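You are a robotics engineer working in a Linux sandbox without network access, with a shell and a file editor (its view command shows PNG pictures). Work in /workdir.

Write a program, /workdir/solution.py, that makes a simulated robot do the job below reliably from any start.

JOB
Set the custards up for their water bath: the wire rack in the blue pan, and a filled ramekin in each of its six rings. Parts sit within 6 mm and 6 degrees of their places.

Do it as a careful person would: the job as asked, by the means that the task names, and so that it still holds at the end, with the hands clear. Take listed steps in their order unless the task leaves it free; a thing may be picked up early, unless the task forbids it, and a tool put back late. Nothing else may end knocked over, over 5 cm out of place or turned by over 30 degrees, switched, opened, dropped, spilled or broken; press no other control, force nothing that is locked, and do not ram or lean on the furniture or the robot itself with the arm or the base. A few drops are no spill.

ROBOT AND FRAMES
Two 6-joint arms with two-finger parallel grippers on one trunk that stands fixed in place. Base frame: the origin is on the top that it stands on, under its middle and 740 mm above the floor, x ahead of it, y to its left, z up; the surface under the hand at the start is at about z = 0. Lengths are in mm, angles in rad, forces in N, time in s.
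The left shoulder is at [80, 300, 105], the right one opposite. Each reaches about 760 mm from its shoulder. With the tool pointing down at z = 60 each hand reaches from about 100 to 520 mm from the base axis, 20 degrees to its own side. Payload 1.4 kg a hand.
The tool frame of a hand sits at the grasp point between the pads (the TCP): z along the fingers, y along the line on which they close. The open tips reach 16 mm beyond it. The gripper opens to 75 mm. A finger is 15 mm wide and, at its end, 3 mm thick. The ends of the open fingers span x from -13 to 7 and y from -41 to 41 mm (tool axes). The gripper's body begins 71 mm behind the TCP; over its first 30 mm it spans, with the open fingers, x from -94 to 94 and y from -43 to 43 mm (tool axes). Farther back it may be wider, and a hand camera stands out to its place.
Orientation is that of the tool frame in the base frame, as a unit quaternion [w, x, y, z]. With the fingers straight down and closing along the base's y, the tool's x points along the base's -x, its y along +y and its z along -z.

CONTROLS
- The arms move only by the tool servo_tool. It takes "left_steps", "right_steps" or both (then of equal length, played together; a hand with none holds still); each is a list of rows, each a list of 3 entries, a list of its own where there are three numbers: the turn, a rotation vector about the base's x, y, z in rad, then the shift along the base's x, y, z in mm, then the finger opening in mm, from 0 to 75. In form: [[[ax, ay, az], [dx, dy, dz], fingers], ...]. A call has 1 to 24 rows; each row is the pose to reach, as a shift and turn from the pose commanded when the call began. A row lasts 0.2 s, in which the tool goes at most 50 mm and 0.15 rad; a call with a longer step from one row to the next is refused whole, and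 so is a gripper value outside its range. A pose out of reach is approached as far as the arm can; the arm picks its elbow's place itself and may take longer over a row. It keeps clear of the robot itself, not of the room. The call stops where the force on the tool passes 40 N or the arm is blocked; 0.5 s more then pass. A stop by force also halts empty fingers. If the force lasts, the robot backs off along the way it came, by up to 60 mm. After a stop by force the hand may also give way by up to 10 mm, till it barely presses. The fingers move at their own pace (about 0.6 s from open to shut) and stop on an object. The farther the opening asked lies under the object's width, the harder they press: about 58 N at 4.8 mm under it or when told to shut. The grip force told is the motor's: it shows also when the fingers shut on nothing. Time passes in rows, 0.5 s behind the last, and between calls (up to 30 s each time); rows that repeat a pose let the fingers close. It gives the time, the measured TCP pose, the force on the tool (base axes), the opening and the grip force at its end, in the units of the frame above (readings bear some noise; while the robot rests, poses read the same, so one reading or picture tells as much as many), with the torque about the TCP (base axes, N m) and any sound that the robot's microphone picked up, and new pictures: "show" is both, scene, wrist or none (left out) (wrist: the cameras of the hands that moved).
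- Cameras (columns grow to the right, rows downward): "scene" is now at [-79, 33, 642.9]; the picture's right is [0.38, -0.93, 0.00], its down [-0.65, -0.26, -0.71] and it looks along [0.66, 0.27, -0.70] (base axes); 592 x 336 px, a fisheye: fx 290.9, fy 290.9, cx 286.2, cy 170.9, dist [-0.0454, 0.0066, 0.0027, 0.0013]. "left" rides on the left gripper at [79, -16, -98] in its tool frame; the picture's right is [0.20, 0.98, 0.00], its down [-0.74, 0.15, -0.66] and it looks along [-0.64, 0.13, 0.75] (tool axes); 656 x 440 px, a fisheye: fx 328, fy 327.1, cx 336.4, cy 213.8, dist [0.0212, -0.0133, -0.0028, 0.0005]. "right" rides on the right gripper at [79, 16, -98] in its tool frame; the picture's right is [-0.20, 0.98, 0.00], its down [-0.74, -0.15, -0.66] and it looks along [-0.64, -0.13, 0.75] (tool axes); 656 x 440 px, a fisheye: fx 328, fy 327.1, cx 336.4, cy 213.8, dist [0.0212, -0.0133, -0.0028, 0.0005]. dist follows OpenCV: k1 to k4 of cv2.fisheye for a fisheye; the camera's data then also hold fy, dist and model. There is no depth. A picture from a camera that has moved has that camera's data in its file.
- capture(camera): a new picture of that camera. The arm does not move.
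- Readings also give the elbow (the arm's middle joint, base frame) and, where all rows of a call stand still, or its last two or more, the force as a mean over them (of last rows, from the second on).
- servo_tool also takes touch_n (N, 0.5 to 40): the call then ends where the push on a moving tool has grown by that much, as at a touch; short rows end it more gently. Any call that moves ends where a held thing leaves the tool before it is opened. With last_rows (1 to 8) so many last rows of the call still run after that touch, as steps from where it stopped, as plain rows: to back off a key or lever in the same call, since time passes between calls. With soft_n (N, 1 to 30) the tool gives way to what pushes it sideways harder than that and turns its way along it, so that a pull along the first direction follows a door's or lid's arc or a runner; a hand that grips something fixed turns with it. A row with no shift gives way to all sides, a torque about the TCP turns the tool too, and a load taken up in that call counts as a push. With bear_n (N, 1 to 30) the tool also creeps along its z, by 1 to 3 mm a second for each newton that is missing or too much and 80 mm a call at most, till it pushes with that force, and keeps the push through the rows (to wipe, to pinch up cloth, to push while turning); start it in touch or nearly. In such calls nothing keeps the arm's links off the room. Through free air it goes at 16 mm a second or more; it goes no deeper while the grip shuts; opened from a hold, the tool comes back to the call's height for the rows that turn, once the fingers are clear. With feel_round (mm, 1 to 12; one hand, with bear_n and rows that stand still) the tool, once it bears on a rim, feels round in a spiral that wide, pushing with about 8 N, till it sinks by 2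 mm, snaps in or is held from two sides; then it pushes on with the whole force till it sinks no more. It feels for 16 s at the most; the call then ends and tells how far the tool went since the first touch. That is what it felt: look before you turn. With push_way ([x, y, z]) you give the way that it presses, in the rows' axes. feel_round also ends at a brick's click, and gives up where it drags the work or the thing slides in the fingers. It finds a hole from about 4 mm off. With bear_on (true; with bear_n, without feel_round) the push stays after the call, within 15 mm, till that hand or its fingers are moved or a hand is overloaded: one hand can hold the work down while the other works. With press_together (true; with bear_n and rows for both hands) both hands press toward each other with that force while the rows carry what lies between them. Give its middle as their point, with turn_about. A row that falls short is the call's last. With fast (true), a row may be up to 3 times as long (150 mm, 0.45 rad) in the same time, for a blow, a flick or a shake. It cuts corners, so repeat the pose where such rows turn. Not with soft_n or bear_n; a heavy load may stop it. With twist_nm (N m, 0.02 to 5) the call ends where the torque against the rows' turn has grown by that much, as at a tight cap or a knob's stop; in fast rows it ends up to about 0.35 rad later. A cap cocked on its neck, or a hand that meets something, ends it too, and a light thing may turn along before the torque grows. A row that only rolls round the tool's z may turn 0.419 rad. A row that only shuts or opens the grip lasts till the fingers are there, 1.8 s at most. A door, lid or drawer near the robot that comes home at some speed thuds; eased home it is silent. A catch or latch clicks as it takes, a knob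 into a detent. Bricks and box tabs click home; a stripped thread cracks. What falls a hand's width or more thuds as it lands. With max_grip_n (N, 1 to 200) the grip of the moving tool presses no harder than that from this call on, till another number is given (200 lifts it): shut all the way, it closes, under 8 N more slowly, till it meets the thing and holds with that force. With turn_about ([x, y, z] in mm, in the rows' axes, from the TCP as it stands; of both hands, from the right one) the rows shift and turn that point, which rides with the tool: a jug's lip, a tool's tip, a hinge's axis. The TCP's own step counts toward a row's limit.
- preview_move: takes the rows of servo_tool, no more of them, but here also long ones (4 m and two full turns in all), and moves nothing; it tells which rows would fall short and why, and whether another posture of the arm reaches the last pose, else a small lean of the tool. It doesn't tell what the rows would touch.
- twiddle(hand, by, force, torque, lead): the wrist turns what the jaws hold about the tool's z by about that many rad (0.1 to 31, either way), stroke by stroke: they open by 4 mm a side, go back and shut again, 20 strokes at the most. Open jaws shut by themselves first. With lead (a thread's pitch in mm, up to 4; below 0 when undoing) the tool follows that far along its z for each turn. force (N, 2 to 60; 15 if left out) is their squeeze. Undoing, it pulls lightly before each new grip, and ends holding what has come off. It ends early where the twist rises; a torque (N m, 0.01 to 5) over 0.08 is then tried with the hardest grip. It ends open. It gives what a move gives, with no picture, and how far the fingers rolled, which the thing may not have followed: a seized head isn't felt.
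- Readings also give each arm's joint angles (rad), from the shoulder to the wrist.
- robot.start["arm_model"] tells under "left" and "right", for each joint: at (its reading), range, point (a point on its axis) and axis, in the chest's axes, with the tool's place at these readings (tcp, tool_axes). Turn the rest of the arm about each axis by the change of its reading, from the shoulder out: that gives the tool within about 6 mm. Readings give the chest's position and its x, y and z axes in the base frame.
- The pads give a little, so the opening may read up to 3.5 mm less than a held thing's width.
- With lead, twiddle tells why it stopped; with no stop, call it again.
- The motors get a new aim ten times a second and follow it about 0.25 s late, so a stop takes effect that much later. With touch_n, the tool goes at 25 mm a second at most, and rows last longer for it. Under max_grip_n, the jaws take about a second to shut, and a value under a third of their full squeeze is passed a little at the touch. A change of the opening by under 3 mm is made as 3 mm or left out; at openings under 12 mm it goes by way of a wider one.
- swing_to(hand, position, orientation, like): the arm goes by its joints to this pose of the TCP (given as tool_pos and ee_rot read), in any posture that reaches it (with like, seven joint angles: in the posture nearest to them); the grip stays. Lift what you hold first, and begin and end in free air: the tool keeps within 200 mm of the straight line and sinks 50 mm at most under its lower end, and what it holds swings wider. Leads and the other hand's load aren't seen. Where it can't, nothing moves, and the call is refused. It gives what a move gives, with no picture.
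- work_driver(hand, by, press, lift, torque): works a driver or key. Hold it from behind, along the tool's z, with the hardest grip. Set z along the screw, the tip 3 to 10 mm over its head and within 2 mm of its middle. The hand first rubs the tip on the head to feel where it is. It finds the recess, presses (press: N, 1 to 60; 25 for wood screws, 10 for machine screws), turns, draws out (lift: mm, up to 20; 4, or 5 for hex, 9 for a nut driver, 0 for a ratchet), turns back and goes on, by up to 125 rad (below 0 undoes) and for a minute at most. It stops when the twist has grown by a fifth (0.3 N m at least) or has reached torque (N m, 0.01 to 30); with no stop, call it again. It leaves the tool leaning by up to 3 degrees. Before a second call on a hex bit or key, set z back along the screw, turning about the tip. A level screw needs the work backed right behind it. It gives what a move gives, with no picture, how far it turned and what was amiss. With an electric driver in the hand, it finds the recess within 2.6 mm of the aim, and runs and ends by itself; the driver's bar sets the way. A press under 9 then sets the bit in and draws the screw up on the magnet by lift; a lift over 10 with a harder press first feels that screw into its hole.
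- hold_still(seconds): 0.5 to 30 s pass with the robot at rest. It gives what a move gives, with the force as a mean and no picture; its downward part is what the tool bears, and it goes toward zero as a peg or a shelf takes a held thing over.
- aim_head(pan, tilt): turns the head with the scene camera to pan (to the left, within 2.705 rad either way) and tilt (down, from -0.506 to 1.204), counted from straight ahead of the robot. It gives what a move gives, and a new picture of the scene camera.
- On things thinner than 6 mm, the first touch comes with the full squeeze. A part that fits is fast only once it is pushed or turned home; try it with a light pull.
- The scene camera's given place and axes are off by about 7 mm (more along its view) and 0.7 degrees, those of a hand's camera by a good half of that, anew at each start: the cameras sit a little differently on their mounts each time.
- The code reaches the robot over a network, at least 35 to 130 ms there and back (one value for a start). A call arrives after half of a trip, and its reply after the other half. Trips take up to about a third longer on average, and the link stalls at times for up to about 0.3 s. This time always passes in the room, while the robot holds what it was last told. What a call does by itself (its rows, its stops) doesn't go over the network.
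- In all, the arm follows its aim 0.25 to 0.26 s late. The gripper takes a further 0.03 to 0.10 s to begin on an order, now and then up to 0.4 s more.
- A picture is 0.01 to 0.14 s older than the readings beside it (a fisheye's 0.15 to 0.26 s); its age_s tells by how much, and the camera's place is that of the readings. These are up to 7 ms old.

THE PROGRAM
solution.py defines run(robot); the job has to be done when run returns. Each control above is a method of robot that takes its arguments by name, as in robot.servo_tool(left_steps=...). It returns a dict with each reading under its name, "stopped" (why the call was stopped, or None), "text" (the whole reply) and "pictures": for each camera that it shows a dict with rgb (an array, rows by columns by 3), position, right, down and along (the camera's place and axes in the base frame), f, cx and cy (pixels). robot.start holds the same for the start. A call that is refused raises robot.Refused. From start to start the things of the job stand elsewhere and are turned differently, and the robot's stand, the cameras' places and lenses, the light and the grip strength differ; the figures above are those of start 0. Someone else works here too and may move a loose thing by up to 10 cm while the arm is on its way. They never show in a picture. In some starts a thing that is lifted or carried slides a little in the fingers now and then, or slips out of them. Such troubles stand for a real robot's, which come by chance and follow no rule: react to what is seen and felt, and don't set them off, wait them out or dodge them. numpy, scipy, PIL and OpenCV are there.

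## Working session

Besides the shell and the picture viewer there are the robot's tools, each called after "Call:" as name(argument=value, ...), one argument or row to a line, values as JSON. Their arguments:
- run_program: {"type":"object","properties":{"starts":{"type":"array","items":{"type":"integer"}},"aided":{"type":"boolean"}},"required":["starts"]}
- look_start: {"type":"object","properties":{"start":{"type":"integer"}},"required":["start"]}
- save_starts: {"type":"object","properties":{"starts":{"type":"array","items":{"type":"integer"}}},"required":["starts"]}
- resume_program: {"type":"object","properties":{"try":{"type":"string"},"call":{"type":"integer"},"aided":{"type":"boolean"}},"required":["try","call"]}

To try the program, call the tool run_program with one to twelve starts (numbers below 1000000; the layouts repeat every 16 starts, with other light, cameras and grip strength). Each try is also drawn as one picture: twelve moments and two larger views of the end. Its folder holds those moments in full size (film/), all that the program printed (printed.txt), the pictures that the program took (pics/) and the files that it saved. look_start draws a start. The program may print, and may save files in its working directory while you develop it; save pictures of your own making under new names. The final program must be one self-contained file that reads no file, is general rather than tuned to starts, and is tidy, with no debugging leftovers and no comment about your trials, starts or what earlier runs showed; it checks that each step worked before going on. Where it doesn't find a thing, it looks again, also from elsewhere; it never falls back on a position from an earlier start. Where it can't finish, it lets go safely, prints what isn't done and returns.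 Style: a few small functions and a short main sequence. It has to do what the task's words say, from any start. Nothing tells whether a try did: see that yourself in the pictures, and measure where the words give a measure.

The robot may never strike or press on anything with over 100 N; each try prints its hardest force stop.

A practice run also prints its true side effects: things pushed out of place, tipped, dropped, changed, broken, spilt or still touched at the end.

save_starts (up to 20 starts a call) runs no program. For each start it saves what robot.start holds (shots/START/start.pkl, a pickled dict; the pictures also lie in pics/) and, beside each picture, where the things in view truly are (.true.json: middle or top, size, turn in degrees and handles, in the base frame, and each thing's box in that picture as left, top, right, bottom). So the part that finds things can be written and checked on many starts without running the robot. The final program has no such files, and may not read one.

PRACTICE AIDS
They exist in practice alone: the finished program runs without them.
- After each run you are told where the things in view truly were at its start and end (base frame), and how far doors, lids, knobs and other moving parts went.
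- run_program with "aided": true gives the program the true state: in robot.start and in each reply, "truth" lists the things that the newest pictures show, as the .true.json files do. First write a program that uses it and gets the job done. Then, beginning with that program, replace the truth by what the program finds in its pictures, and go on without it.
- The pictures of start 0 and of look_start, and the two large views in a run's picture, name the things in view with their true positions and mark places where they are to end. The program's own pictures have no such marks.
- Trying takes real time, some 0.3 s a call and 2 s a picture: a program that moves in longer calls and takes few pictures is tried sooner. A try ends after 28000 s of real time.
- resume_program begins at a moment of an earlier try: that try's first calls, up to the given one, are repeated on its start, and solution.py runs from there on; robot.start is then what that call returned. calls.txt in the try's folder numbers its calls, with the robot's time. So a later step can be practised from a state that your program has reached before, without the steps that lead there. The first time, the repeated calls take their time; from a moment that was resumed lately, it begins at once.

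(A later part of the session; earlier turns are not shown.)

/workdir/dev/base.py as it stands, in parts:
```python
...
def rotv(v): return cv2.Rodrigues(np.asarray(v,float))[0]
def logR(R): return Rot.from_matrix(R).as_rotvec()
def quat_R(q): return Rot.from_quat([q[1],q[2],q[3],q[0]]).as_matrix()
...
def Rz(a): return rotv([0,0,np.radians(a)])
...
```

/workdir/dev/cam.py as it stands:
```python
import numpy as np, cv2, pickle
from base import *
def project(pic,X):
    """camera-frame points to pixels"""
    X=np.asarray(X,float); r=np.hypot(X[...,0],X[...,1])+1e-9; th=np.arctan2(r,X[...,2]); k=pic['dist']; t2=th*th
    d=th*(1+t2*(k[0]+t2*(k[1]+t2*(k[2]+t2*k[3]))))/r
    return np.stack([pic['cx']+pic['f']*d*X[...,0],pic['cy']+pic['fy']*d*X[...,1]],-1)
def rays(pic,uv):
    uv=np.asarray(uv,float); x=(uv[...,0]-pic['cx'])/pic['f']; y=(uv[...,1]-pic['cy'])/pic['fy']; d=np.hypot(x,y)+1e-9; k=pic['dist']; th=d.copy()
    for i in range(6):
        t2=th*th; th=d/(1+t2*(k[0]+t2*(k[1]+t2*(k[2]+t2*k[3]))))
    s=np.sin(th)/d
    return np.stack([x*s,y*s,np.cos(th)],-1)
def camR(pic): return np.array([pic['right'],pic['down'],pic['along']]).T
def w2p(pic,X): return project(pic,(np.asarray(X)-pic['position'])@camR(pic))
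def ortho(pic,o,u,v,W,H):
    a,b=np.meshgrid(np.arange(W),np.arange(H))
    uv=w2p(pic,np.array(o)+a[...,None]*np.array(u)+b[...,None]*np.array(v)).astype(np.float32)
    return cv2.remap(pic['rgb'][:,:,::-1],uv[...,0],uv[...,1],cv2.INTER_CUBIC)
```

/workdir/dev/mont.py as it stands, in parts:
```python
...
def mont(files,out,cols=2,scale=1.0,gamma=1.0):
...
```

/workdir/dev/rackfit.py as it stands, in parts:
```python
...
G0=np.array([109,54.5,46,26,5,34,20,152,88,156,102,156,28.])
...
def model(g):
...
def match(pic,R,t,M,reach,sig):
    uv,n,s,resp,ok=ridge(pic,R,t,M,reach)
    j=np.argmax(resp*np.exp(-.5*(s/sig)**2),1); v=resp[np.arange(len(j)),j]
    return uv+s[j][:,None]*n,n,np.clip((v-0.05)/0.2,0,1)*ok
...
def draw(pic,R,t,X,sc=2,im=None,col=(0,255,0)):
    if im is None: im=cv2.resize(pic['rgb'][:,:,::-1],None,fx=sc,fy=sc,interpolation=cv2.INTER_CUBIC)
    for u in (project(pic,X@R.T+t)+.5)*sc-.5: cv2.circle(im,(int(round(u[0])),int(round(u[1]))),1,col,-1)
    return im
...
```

View /workdir/pics/a.png

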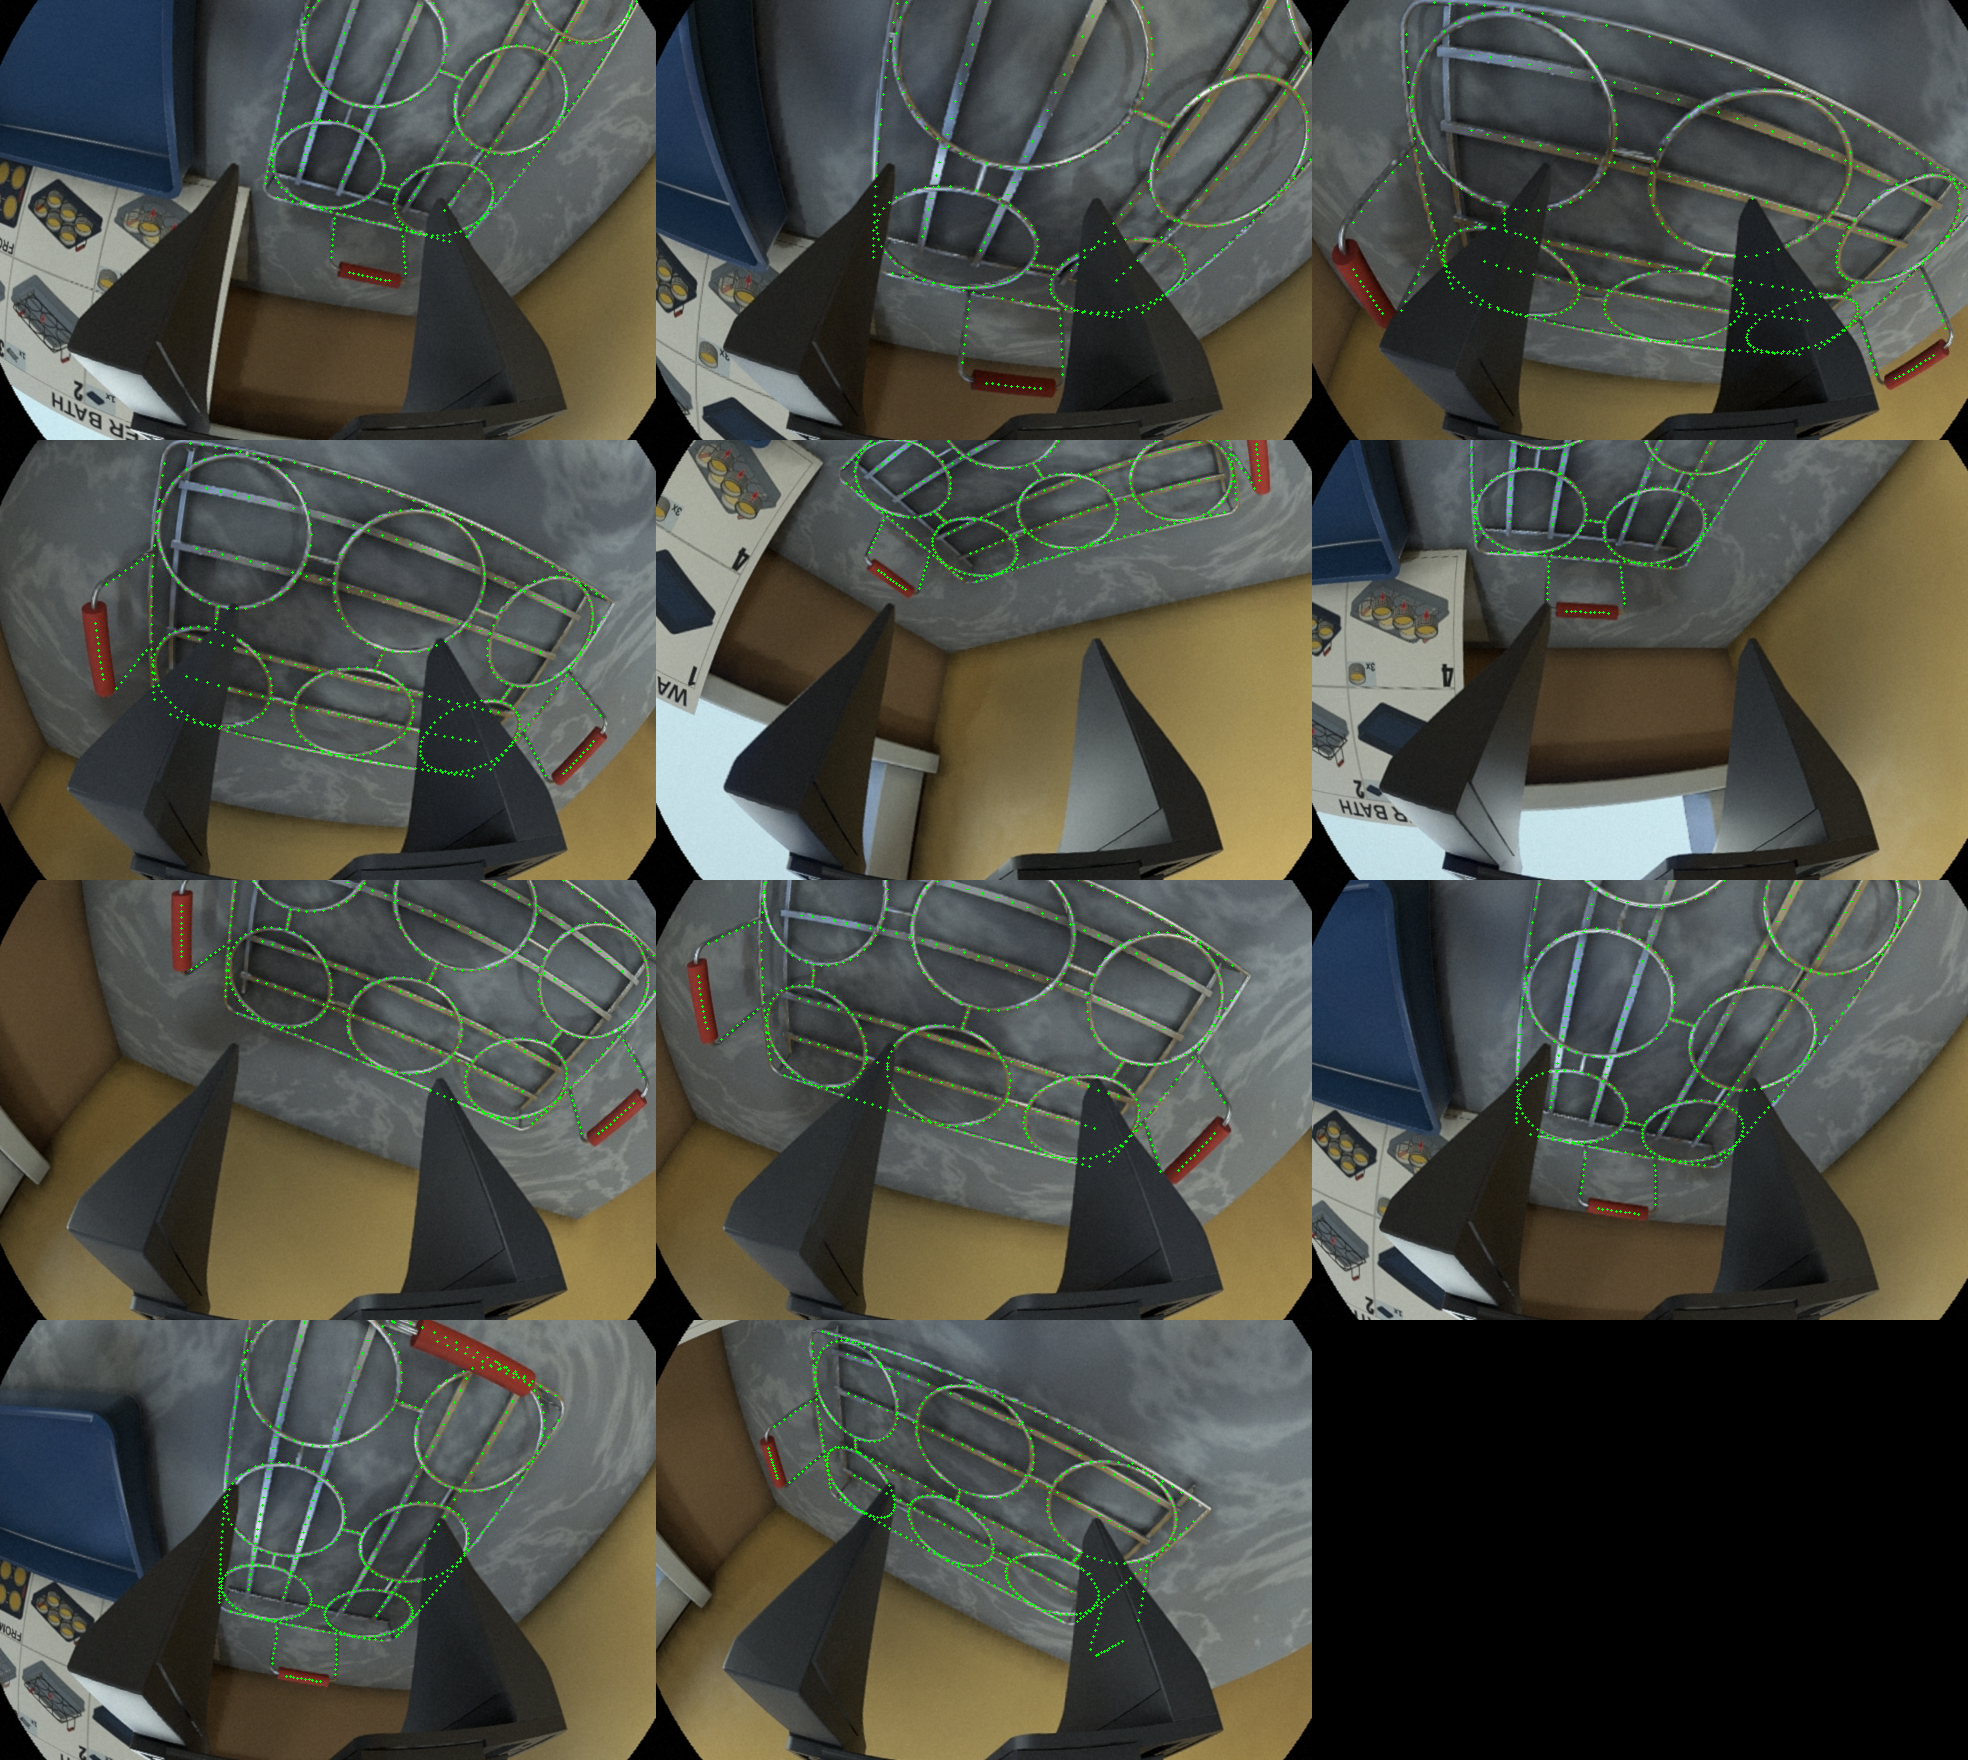

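```bash
cd /workdir && cat > dev/t4.py <<'E'
import sys; sys.path.insert(0,'dev')
from rackfit import *
O=pickle.load(open('dev/rackposes.pkl','rb')); g=G0.copy()
P=[[R,t] for p,R,t,_ in O]
free=[0,1,2,3,4,5,6,9,10]
for sig in (3,3,2,2,1.5,1.5):
    M=model(g); ms=[match(o[0],*pp,M,int(2*sig+1),sig) for o,pp in zip(O,P)]
    def f(x):
        gg=g.copy(); gg[free]+=x[:len(free)]; X=model(gg)[0]; r=[]
        for i,(o,(R,t),(tg,n,w)) in enumerate(zip(O,P,ms)):
            y=x[len(free)+6*i:][:6]
            r.append(np.sqrt(w)*((project(o[0],X@(R@rotv(y[:3]/100)).T+t+y[3:])-tg)*n).sum(1))
        return np.concatenate(r)
    x=least_squares(f,np.zeros(len(free)+6*len(O)),loss='cauchy',f_scale=.7,max_nfev=10).x
    g[free]+=x[:len(free)]
    for i,pp in enumerate(P):
        y=x[len(free)+6*i:][:6]; pp[0]=pp[0]@rotv(y[:3]/100); pp[1]=pp[1]+y[3:]
    print(dict(zip(names,g.round(2).tolist())))
out=[]
for (p,_,_,st),(R,t) in zip(O,P):
    out.append((p,R,t,st))
    Rw=Rz(-3)@R.T; cw=np.array([358,568,0])-Rw@t   # true camera pose
    Rc=camR(p); E=Rw@Rc.T; tcp=np.array(st['left_tool_pos']); 
    tt=cw+E@(tcp-p['position'])
    print(np.degrees(logR(E)).round(1),'cam',(cw-p['position']).round(1),'tcp',(tt-tcp).round(1),'tool frame',(quat_R(st['left_ee_rot']).T@(tt-tcp)).round(1),np.round(st['left_joint angles'],2))
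pickle.dump(out,open('dev/rackposes2.pkl','wb'))
M=model(g)
mont([draw(p,R,t,M[0],2) for p,R,t,_ in (out[2],out[10])],'pics/a.png',1,1)
E
time python3 dev/t4.py
```

```text
{'a': 108.18, 'b': 54.12, 'r': 44.96, 'zr': 27.93, 'zb': 7.96, 'hy': 34.87, 'by': 19.95, 'bx': 152.0, 'zh': 88.0, 'fx': 155.67, 'fy': 101.9, 'hx': 156.0, 'gl': 28.0}
{'a': 108.04, 'b': 54.07, 'r': 44.79, 'zr': 28.29, 'zb': 8.53, 'hy': 34.94, 'by': 19.97, 'bx': 152.0, 'zh': 88.0, 'fx': 155.66, 'fy': 101.97, 'hx': 156.0, 'gl': 28.0}
{'a': 108.02, 'b': 54.07, 'r': 44.77, 'zr': 28.32, 'zb': 8.64, 'hy': 34.94, 'by': 19.99, 'bx': 152.0, 'zh': 88.0, 'fx': 155.7, 'fy': 102.02, 'hx': 156.0, 'gl': 28.0}
{'a': 108.03, 'b': 54.07, 'r': 44.77, 'zr': 28.33, 'zb': 8.7, 'hy': 34.95, 'by': 20.0, 'bx': 152.0, 'zh': 88.0, 'fx': 155.71, 'fy': 102.04, 'hx': 156.0, 'gl': 28.0}
{'a': 108.01, 'b': 54.06, 'r': 44.76, 'zr': 28.35, 'zb': 8.75, 'hy': 34.95, 'by': 20.01, 'bx': 152.0, 'zh': 88.0, 'fx': 155.7, 'fy': 102.04, 'hx': 156.0, 'gl': 28.0}
{'a': 108.03, 'b': 54.07, 'r': 44.77, 'zr': 28.32, 'zb': 8.75, 'hy': 34.97, 'by': 20.02, 'bx': 152.0, 'zh': 88.0, 'fx': 155.74, 'fy': 102.05, 'hx': 156.0, 'gl': 28.0}
[-2.4 -1.4  2.3] cam [  8.3  -1.5 -17.8] tcp [  9.9  -1.9 -16.3] tool frame [-8.3 -1.9 17.1] [-0.54  0.51  0.    1.02  1.53  1.52 -0.54]
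[-2.5 -1.4  2.4] cam [  6.7  -0.3 -17.2] tcp [  8.3  -0.6 -15.7] tool frame [-6.8 -0.6 16.4] [-0.54  0.58  0.    1.31  1.17  1.52 -0.54]
[-2.5 -1.5  1.9] cam [  3.8  11.1 -11.4] tcp [  3.5   6.6 -15.4] tool frame [-5.3 -3.4 15.9] [-0.63  0.57  0.    1.35  1.17  1.64  0.92]
[-2.1 -1.6  2.4] cam [  3.9  10.1 -12. ] tcp [  4.1   5.5 -15. ] tool frame [-6.7 -4.  14.5] [-0.69  0.67  0.    1.    1.52  1.5   0.88]
[-2.2 -1.7  1.2] cam [ 11.8   7.1 -12.1] tcp [ 11.7   6.5 -13.1] tool frame [-6.1 -2.5 17.5] [-0.69  0.1   0.    1.35  1.24  1.58  0.  ]
[-2.5 -1.6  1.5] cam [ 11.3   4.1 -15.8] tcp [ 12.    4.3 -14.5] tool frame [-6.5 -0.4 18.2] [-0.61  0.32  0.    1.18  1.21  1.61 -0.6 ]
[-2.6 -1.9  1.5] cam [  5.2  12.9 -10. ] tcp [  5.4   9.2 -14.2] tool frame [-6.1 -1.7 16.5] [-0.76  0.41  0.    1.15  1.27  1.55  0.8 ]
[-2.2 -2.   2.1] cam [  4.4  10.6 -12.2] tcp [  4.7   6.5 -15.7] tool frame [-5.6 -3.8 16.3] [-0.82  0.4   0.    1.33  1.33  1.56  0.77]
[-2.2 -2.   2.5] cam [  6.7   0.  -20.2] tcp [  9.    0.2 -18.1] tool frame [-7.9 -0.9 18.6] [-0.66  0.4   0.    1.32  1.34  1.58 -0.65]
[-1.6 -2.1  2.4] cam [  8.4  -2.9 -21.3] tcp [ 11.3  -2.3 -18.8] tool frame [-11.2  -2.3  18.8] [-0.77  0.27  0.    1.45  1.41  1.57 -0.78]
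[-2.5 -1.8  1.5] cam [ 7.6 11.9 -9.3] tcp [  7.5   8.9 -13.2] tool frame [-5.1 -2.  16.7] [-0.74 -0.23  0.    2.05  0.89  1.52  0.84]
real	0m7.929s
user	0m13.931s
sys	0m0.200s
```

View /workdir/pics/a.png

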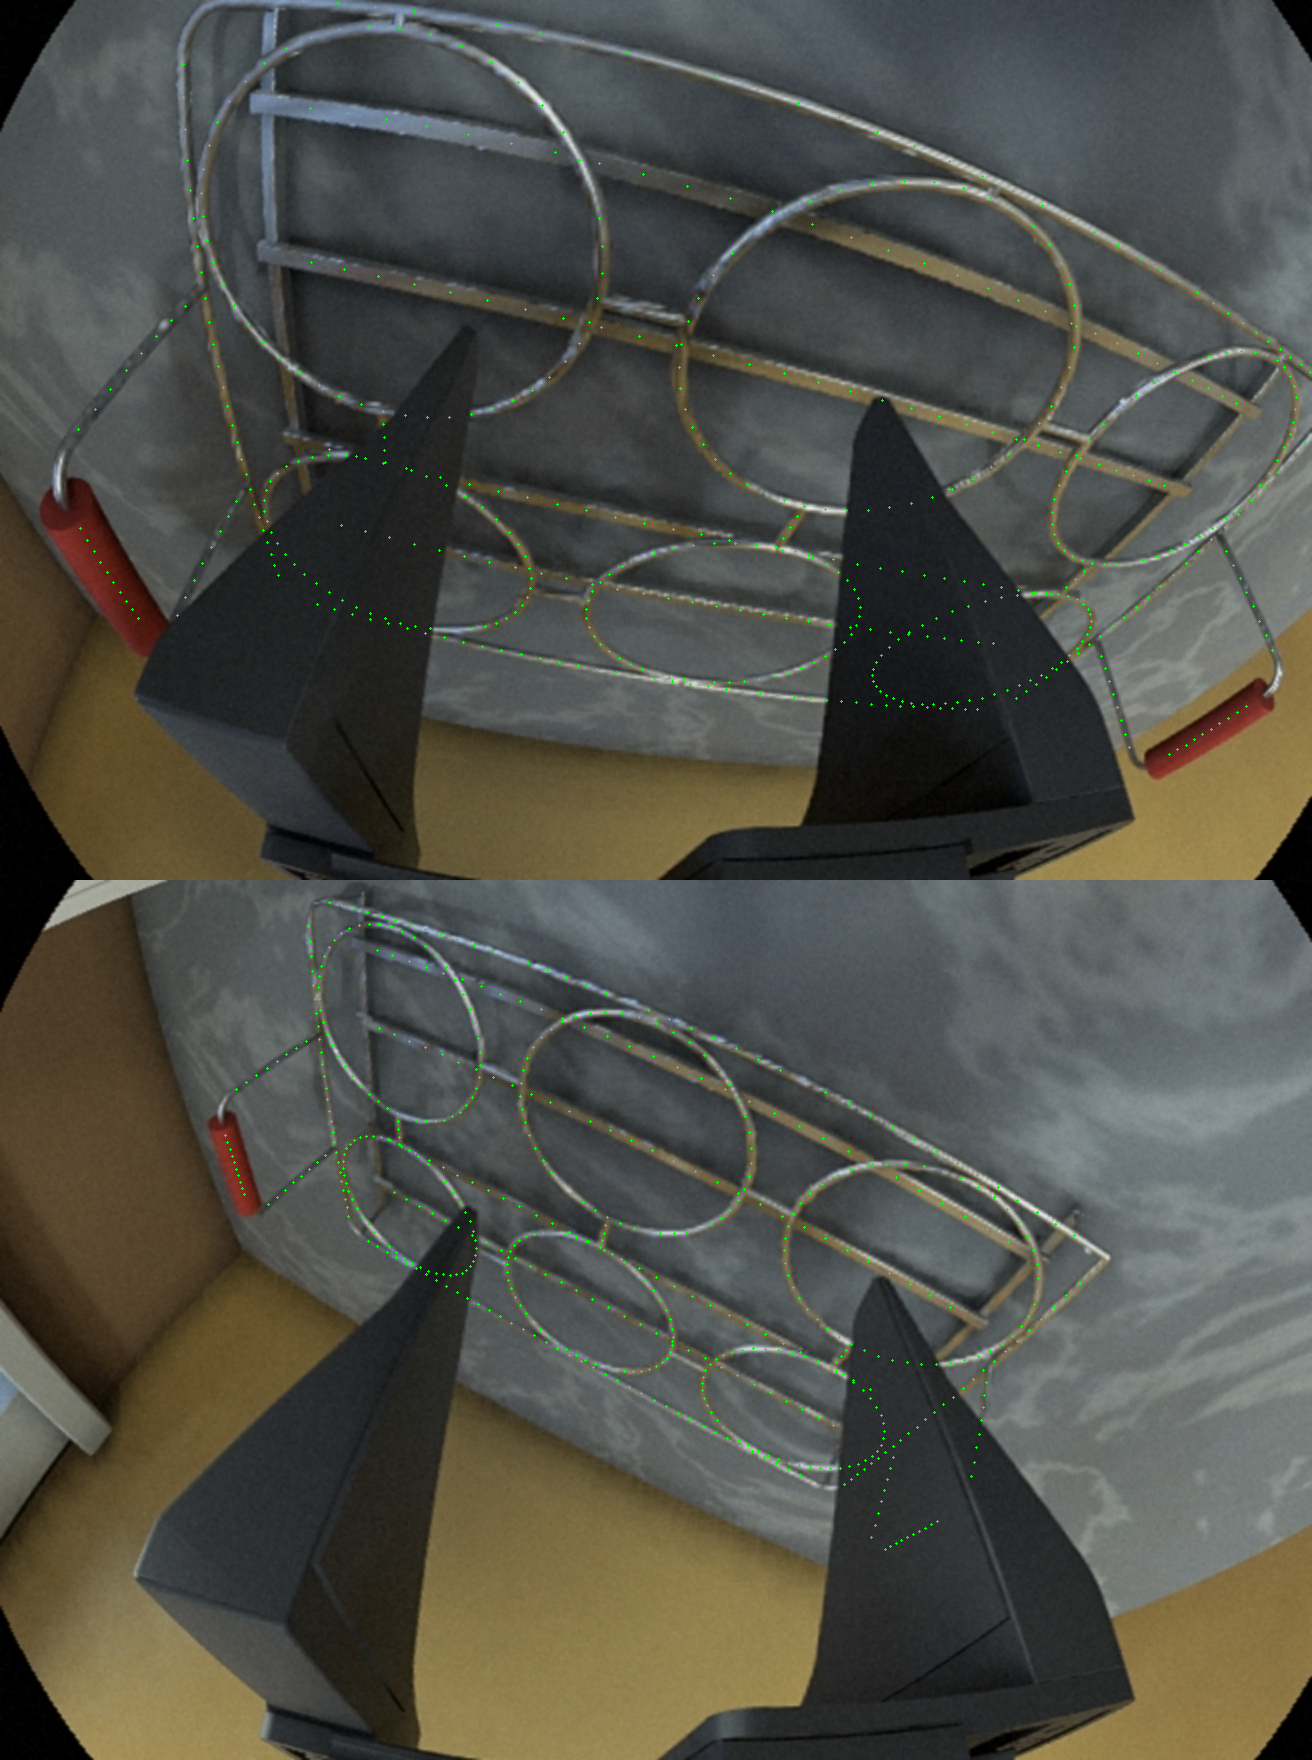

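```bash
cd /workdir && cat > dev/t5.py <<'E'
import sys; sys.path.insert(0,'dev')
from cam import *; from mont import *
for h in ('left','right'):
  ims=[]
  for s in range(16):
    d=pickle.load(open(f'shots/{s}/start.pkl','rb')); p=d['pictures'][h]
    R=quat_R(d[h+'_ee_rot']); t=np.array(d[h+'_tool_pos'])
    if s<3: print(h,(R.T@(p['position']-t)).round(1),(R.T@camR(p)).round(3).tolist(),p['f'],p['cx'],p['cy'],p['dist'])
    im=(255*(p['rgb'][:,:,::-1]/255)**.6).astype(np.uint8)
    for y in(-37.5,37.5):
        for X in ([0,y,0],[0,y,16],[0,y,8]):
            u=w2p(p,R@X+t); cv2.circle(im,(int(u[0]),int(u[1])),2,(0,0,255),-1)
    ims.append(im[120:440,40:600])
  mont(ims,f'pics/{h}.png',4,0.75)
E
python3 dev/t5.py
```

```text
left [ 78.  -15.9 -98.2] [[0.204, -0.739, -0.642], [0.979, 0.155, 0.133], [0.001, -0.656, 0.755]] 328.0 336.4 213.8 [ 0.0212 -0.0133 -0.0028  0.0005]
left [ 78.8 -17.5 -98.2] [[0.204, -0.737, -0.644], [0.979, 0.153, 0.136], [-0.002, -0.658, 0.753]] 328.0 336.4 213.8 [ 0.0212 -0.0133 -0.0028  0.0005]
left [ 78.5 -17.3 -98.1] [[0.204, -0.738, -0.644], [0.979, 0.155, 0.133], [0.002, -0.657, 0.754]] 328.0 336.4 213.8 [ 0.0212 -0.0133 -0.0028  0.0005]
right [ 78.6  17.2 -97.8] [[-0.203, -0.739, -0.642], [0.979, -0.152, -0.135], [0.002, -0.656, 0.755]] 328.0 336.4 213.8 [ 0.0212 -0.0133 -0.0028  0.0005]
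right [ 77.4  15.9 -97.4] [[-0.201, -0.737, -0.645], [0.98, -0.152, -0.131], [-0.001, -0.658, 0.753]] 328.0 336.4 213.8 [ 0.0212 -0.0133 -0.0028  0.0005]
right [ 77.9  16.4 -97.5] [[-0.203, -0.738, -0.644], [0.979, -0.152, -0.135], [0.002, -0.658, 0.753]] 328.0 336.4 213.8 [ 0.0212 -0.0133 -0.0028  0.0005]
```

View /workdir/pics/left.png

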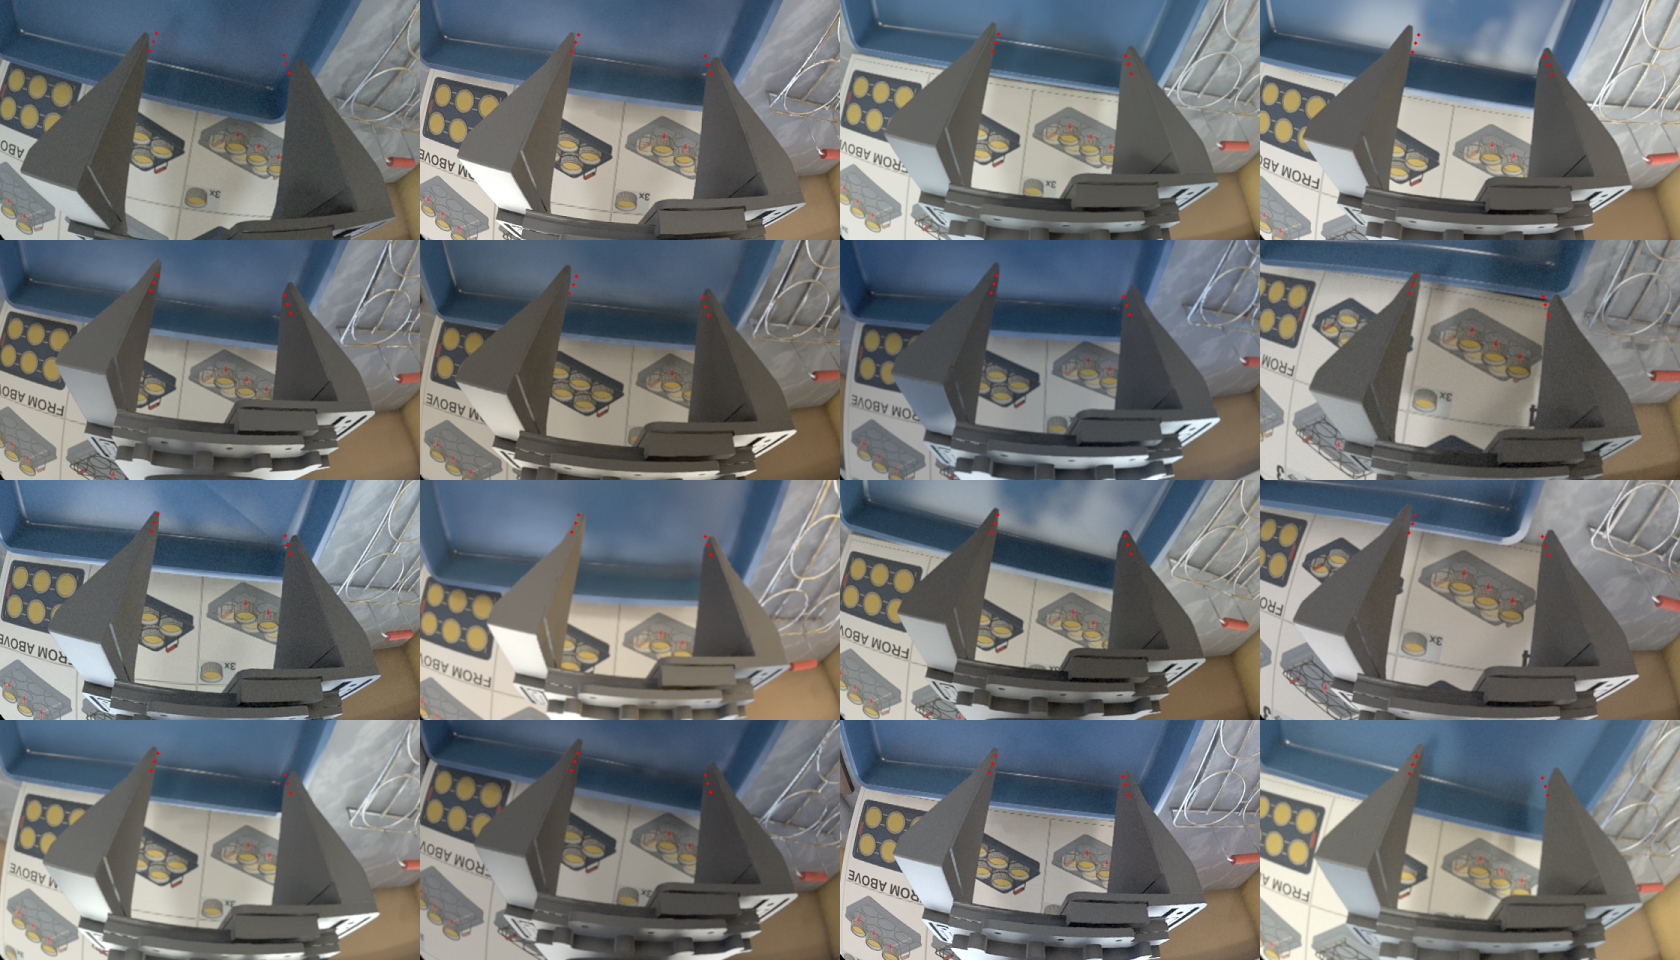

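```bash
cd /workdir && cat > dev/t6.py <<'E'
import sys; sys.path.insert(0,'dev')
from cam import *; from mont import *
L3=pickle.load(open('runs/003_start0/log.pkl','rb')); L=pickle.load(open('runs/004_start0/log.pkl','rb'))
def crop(e,u,v,h=110,sc=3):
    im=e[2]['pictures'][e[1]]['rgb'][:,:,::-1]; im=cv2.copyMakeBorder(im,h,h,h,h,0)
    return cv2.resize(im[v:v+2*h,u:u+2*h],None,fx=sc,fy=sc,interpolation=cv2.INTER_CUBIC)
mont([crop(L3[7],336,100),crop(L[24],436,100),crop(L[24],90,130),crop(L[29],140,85),crop(L[21],330,200),crop(L[23],330,130)],'pics/a.png',3,.9)
G=[]
for i in range(14):
    im=np.log(L[i][2]['pictures']['left']['rgb'].astype(np.float32)+10); G.append(im)
m=np.mean(G,0).mean(2); m=(255*(m-m.min())/(m.max()-m.min())).astype(np.uint8)
cv2.imwrite('pics/b.png',cv2.resize(m[140:,40:600],None,fx=3,fy=3,interpolation=cv2.INTER_CUBIC))
E
python3 dev/t6.py
```

```text
(no output)
```

View /workdir/pics/a.png

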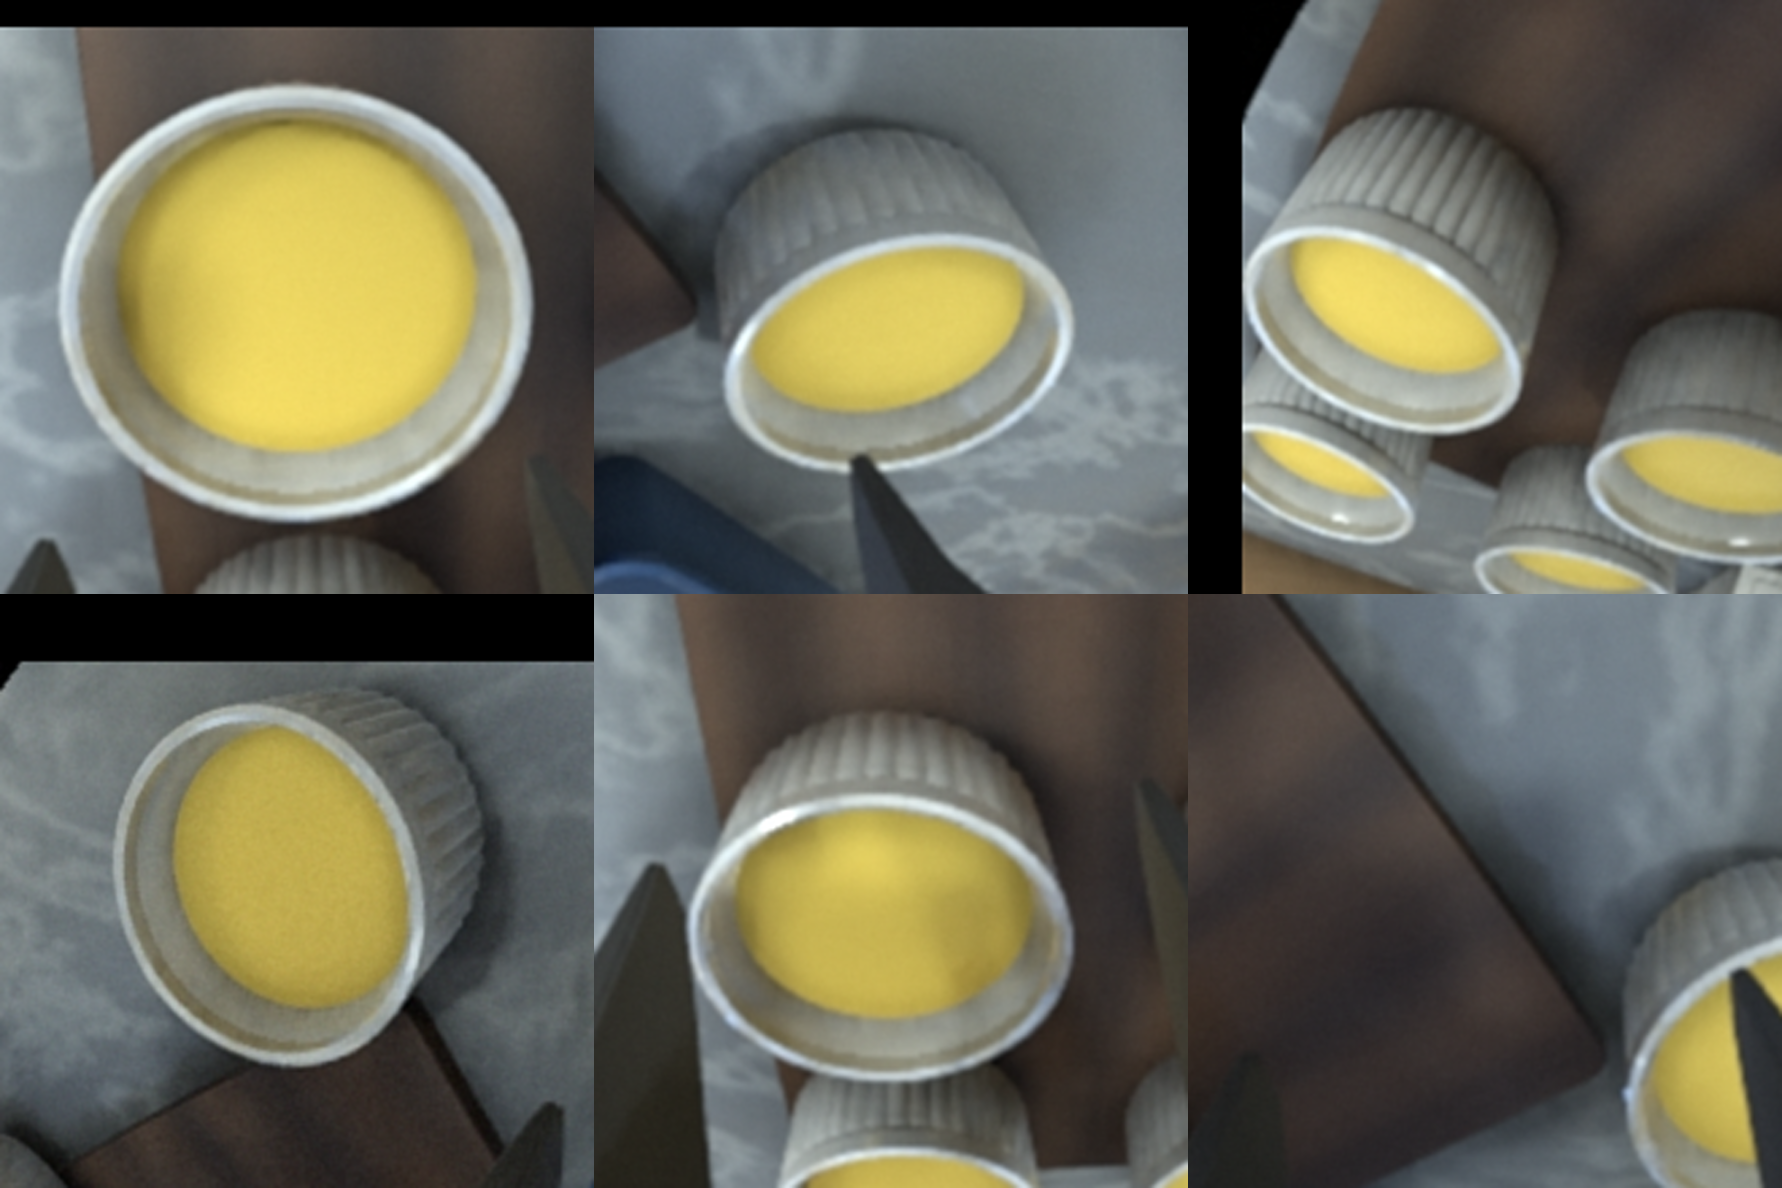

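View /workdir/pics/b.png

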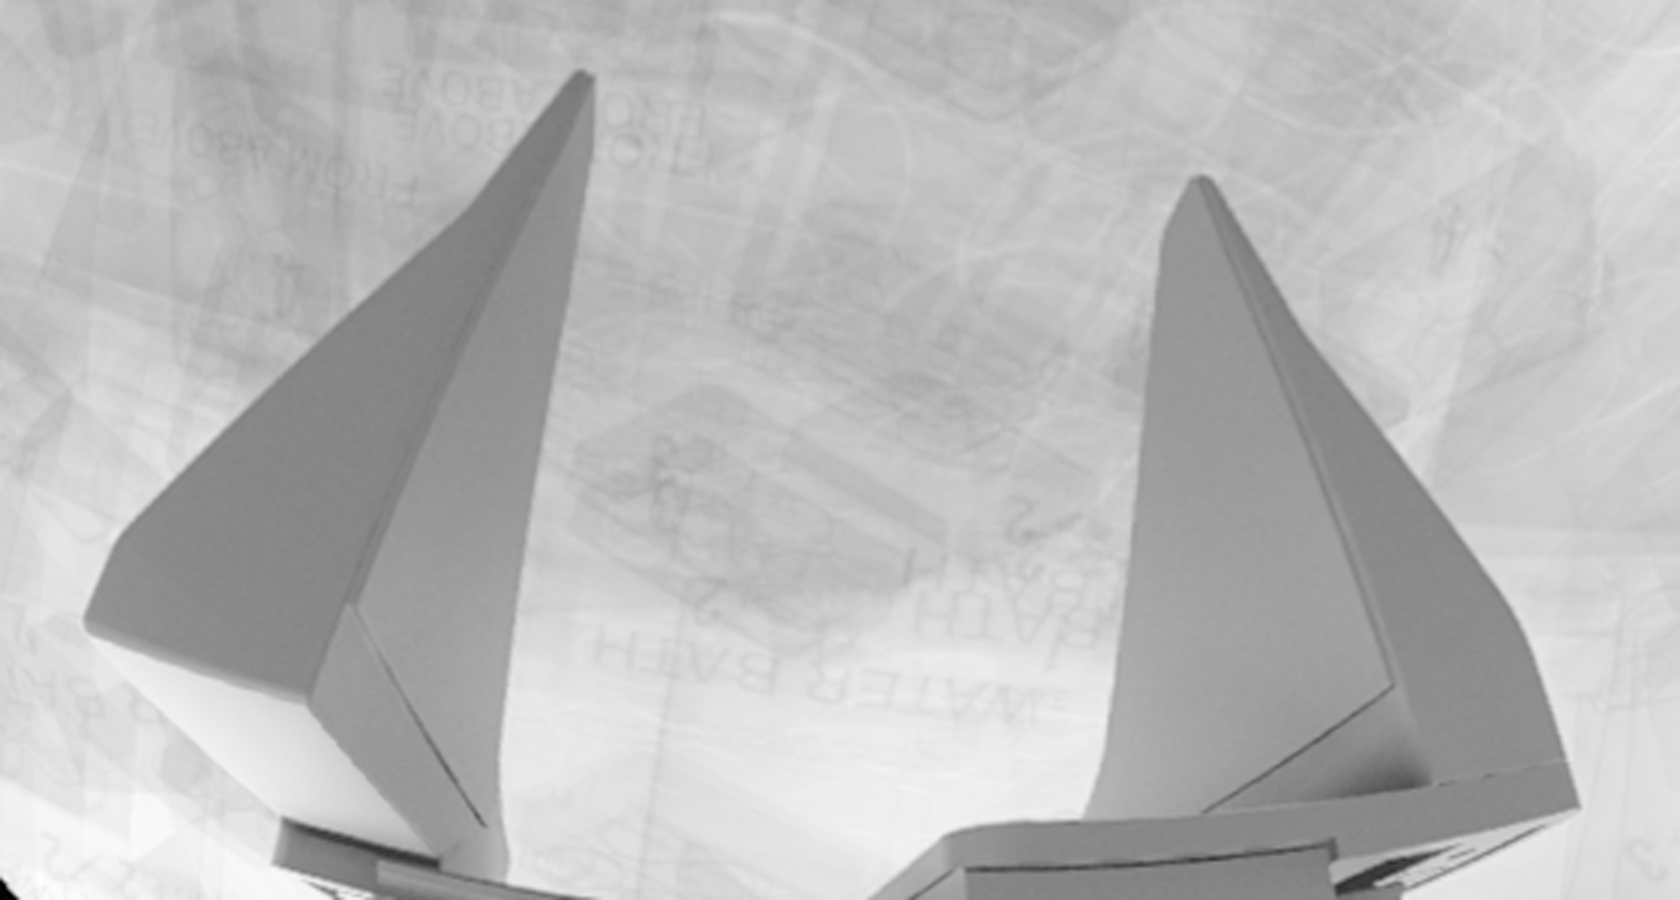

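```bash
cd /workdir && cat > dev/fingerfit.py <<'E'
import sys; sys.path.insert(0,'dev')
from cam import *; from mont import *
from rackfit import profiles, draw
from scipy.optimize import least_squares
def nominal(h):
    s=1 if h=='left' else -1
    R=np.array([[s*.2035,-.738,-.643],[.979,s*.154,s*.134],[0,-.657,.754]]); R=Rot.from_matrix(R).as_matrix()
    return R,np.array([78.3,-s*16.7,-97.9])
L=pickle.load(open('runs/004_start0/log.pkl','rb'))
p=L[0][2]['pictures']['left']; Rm,tm=nominal('left')
uvL=np.array([(580,70),(467,210),(118,540),(85,622),(595,78),(592,150),(500,750)]); uvR=np.array([(1212,178),(1305,335),(1520,620),(1562,762),(1195,177),(1163,235),(1105,760)])
cv=lambda u:(u+.5)/3-.5+[40,140]
def f(x):
    P=x[3:].reshape(-1,3); r=[]
    for s,uv in((-1,uvL),(1,uvR)):
        X=P*[1,s,1]+[0,s*37.5,0]; r.append((project(p,(X-tm-x[:3])@Rm)-cv(uv)).ravel())
    r.append(3*np.array([P[4,1],P[5,1],P[6,1],P[4,2]-16,P[5,2]-16,P[0,2]-16,P[4,0]+P[5,0]]))
    return np.concatenate(r)
P0=np.array([[4,3,16],[8,8,-10],[20,25,-50],[22,25,-65],[4,0,16],[-4,0,16],[-20,0,-55.]])
s=least_squares(f,np.r_[0,0,0,P0.ravel()]); print(s.x.reshape(-1,3).round(1)); print(s.fun.round(1))
E
python3 dev/fingerfit.py
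```

```text
[[ -7.1   1.   18.9]
 [  6.    1.9  15.9]
 [  6.7   6.3 -11.3]
 [ -0.8  28.8 -47.2]
 [  2.2  26.1 -59.6]
 [  5.3  -0.1  16. ]
 [ -5.3  -0.1  16.1]
 [-48.3   0.2 -42.5]]
[-0.6 -0.1 -0.   0.   2.9 -9.  -1.1  2.7 -0.3 -0.5  0.2 -0.9  2.2 -6.6
 -0.7 -0.3  0.  -0.   1.3 11.5 -0.8 -3.6 -0.2  0.4  0.2  1.2  0.6  7.4
 -0.2 -0.3  0.5  0.   0.2 -0.2 -0. ]
```

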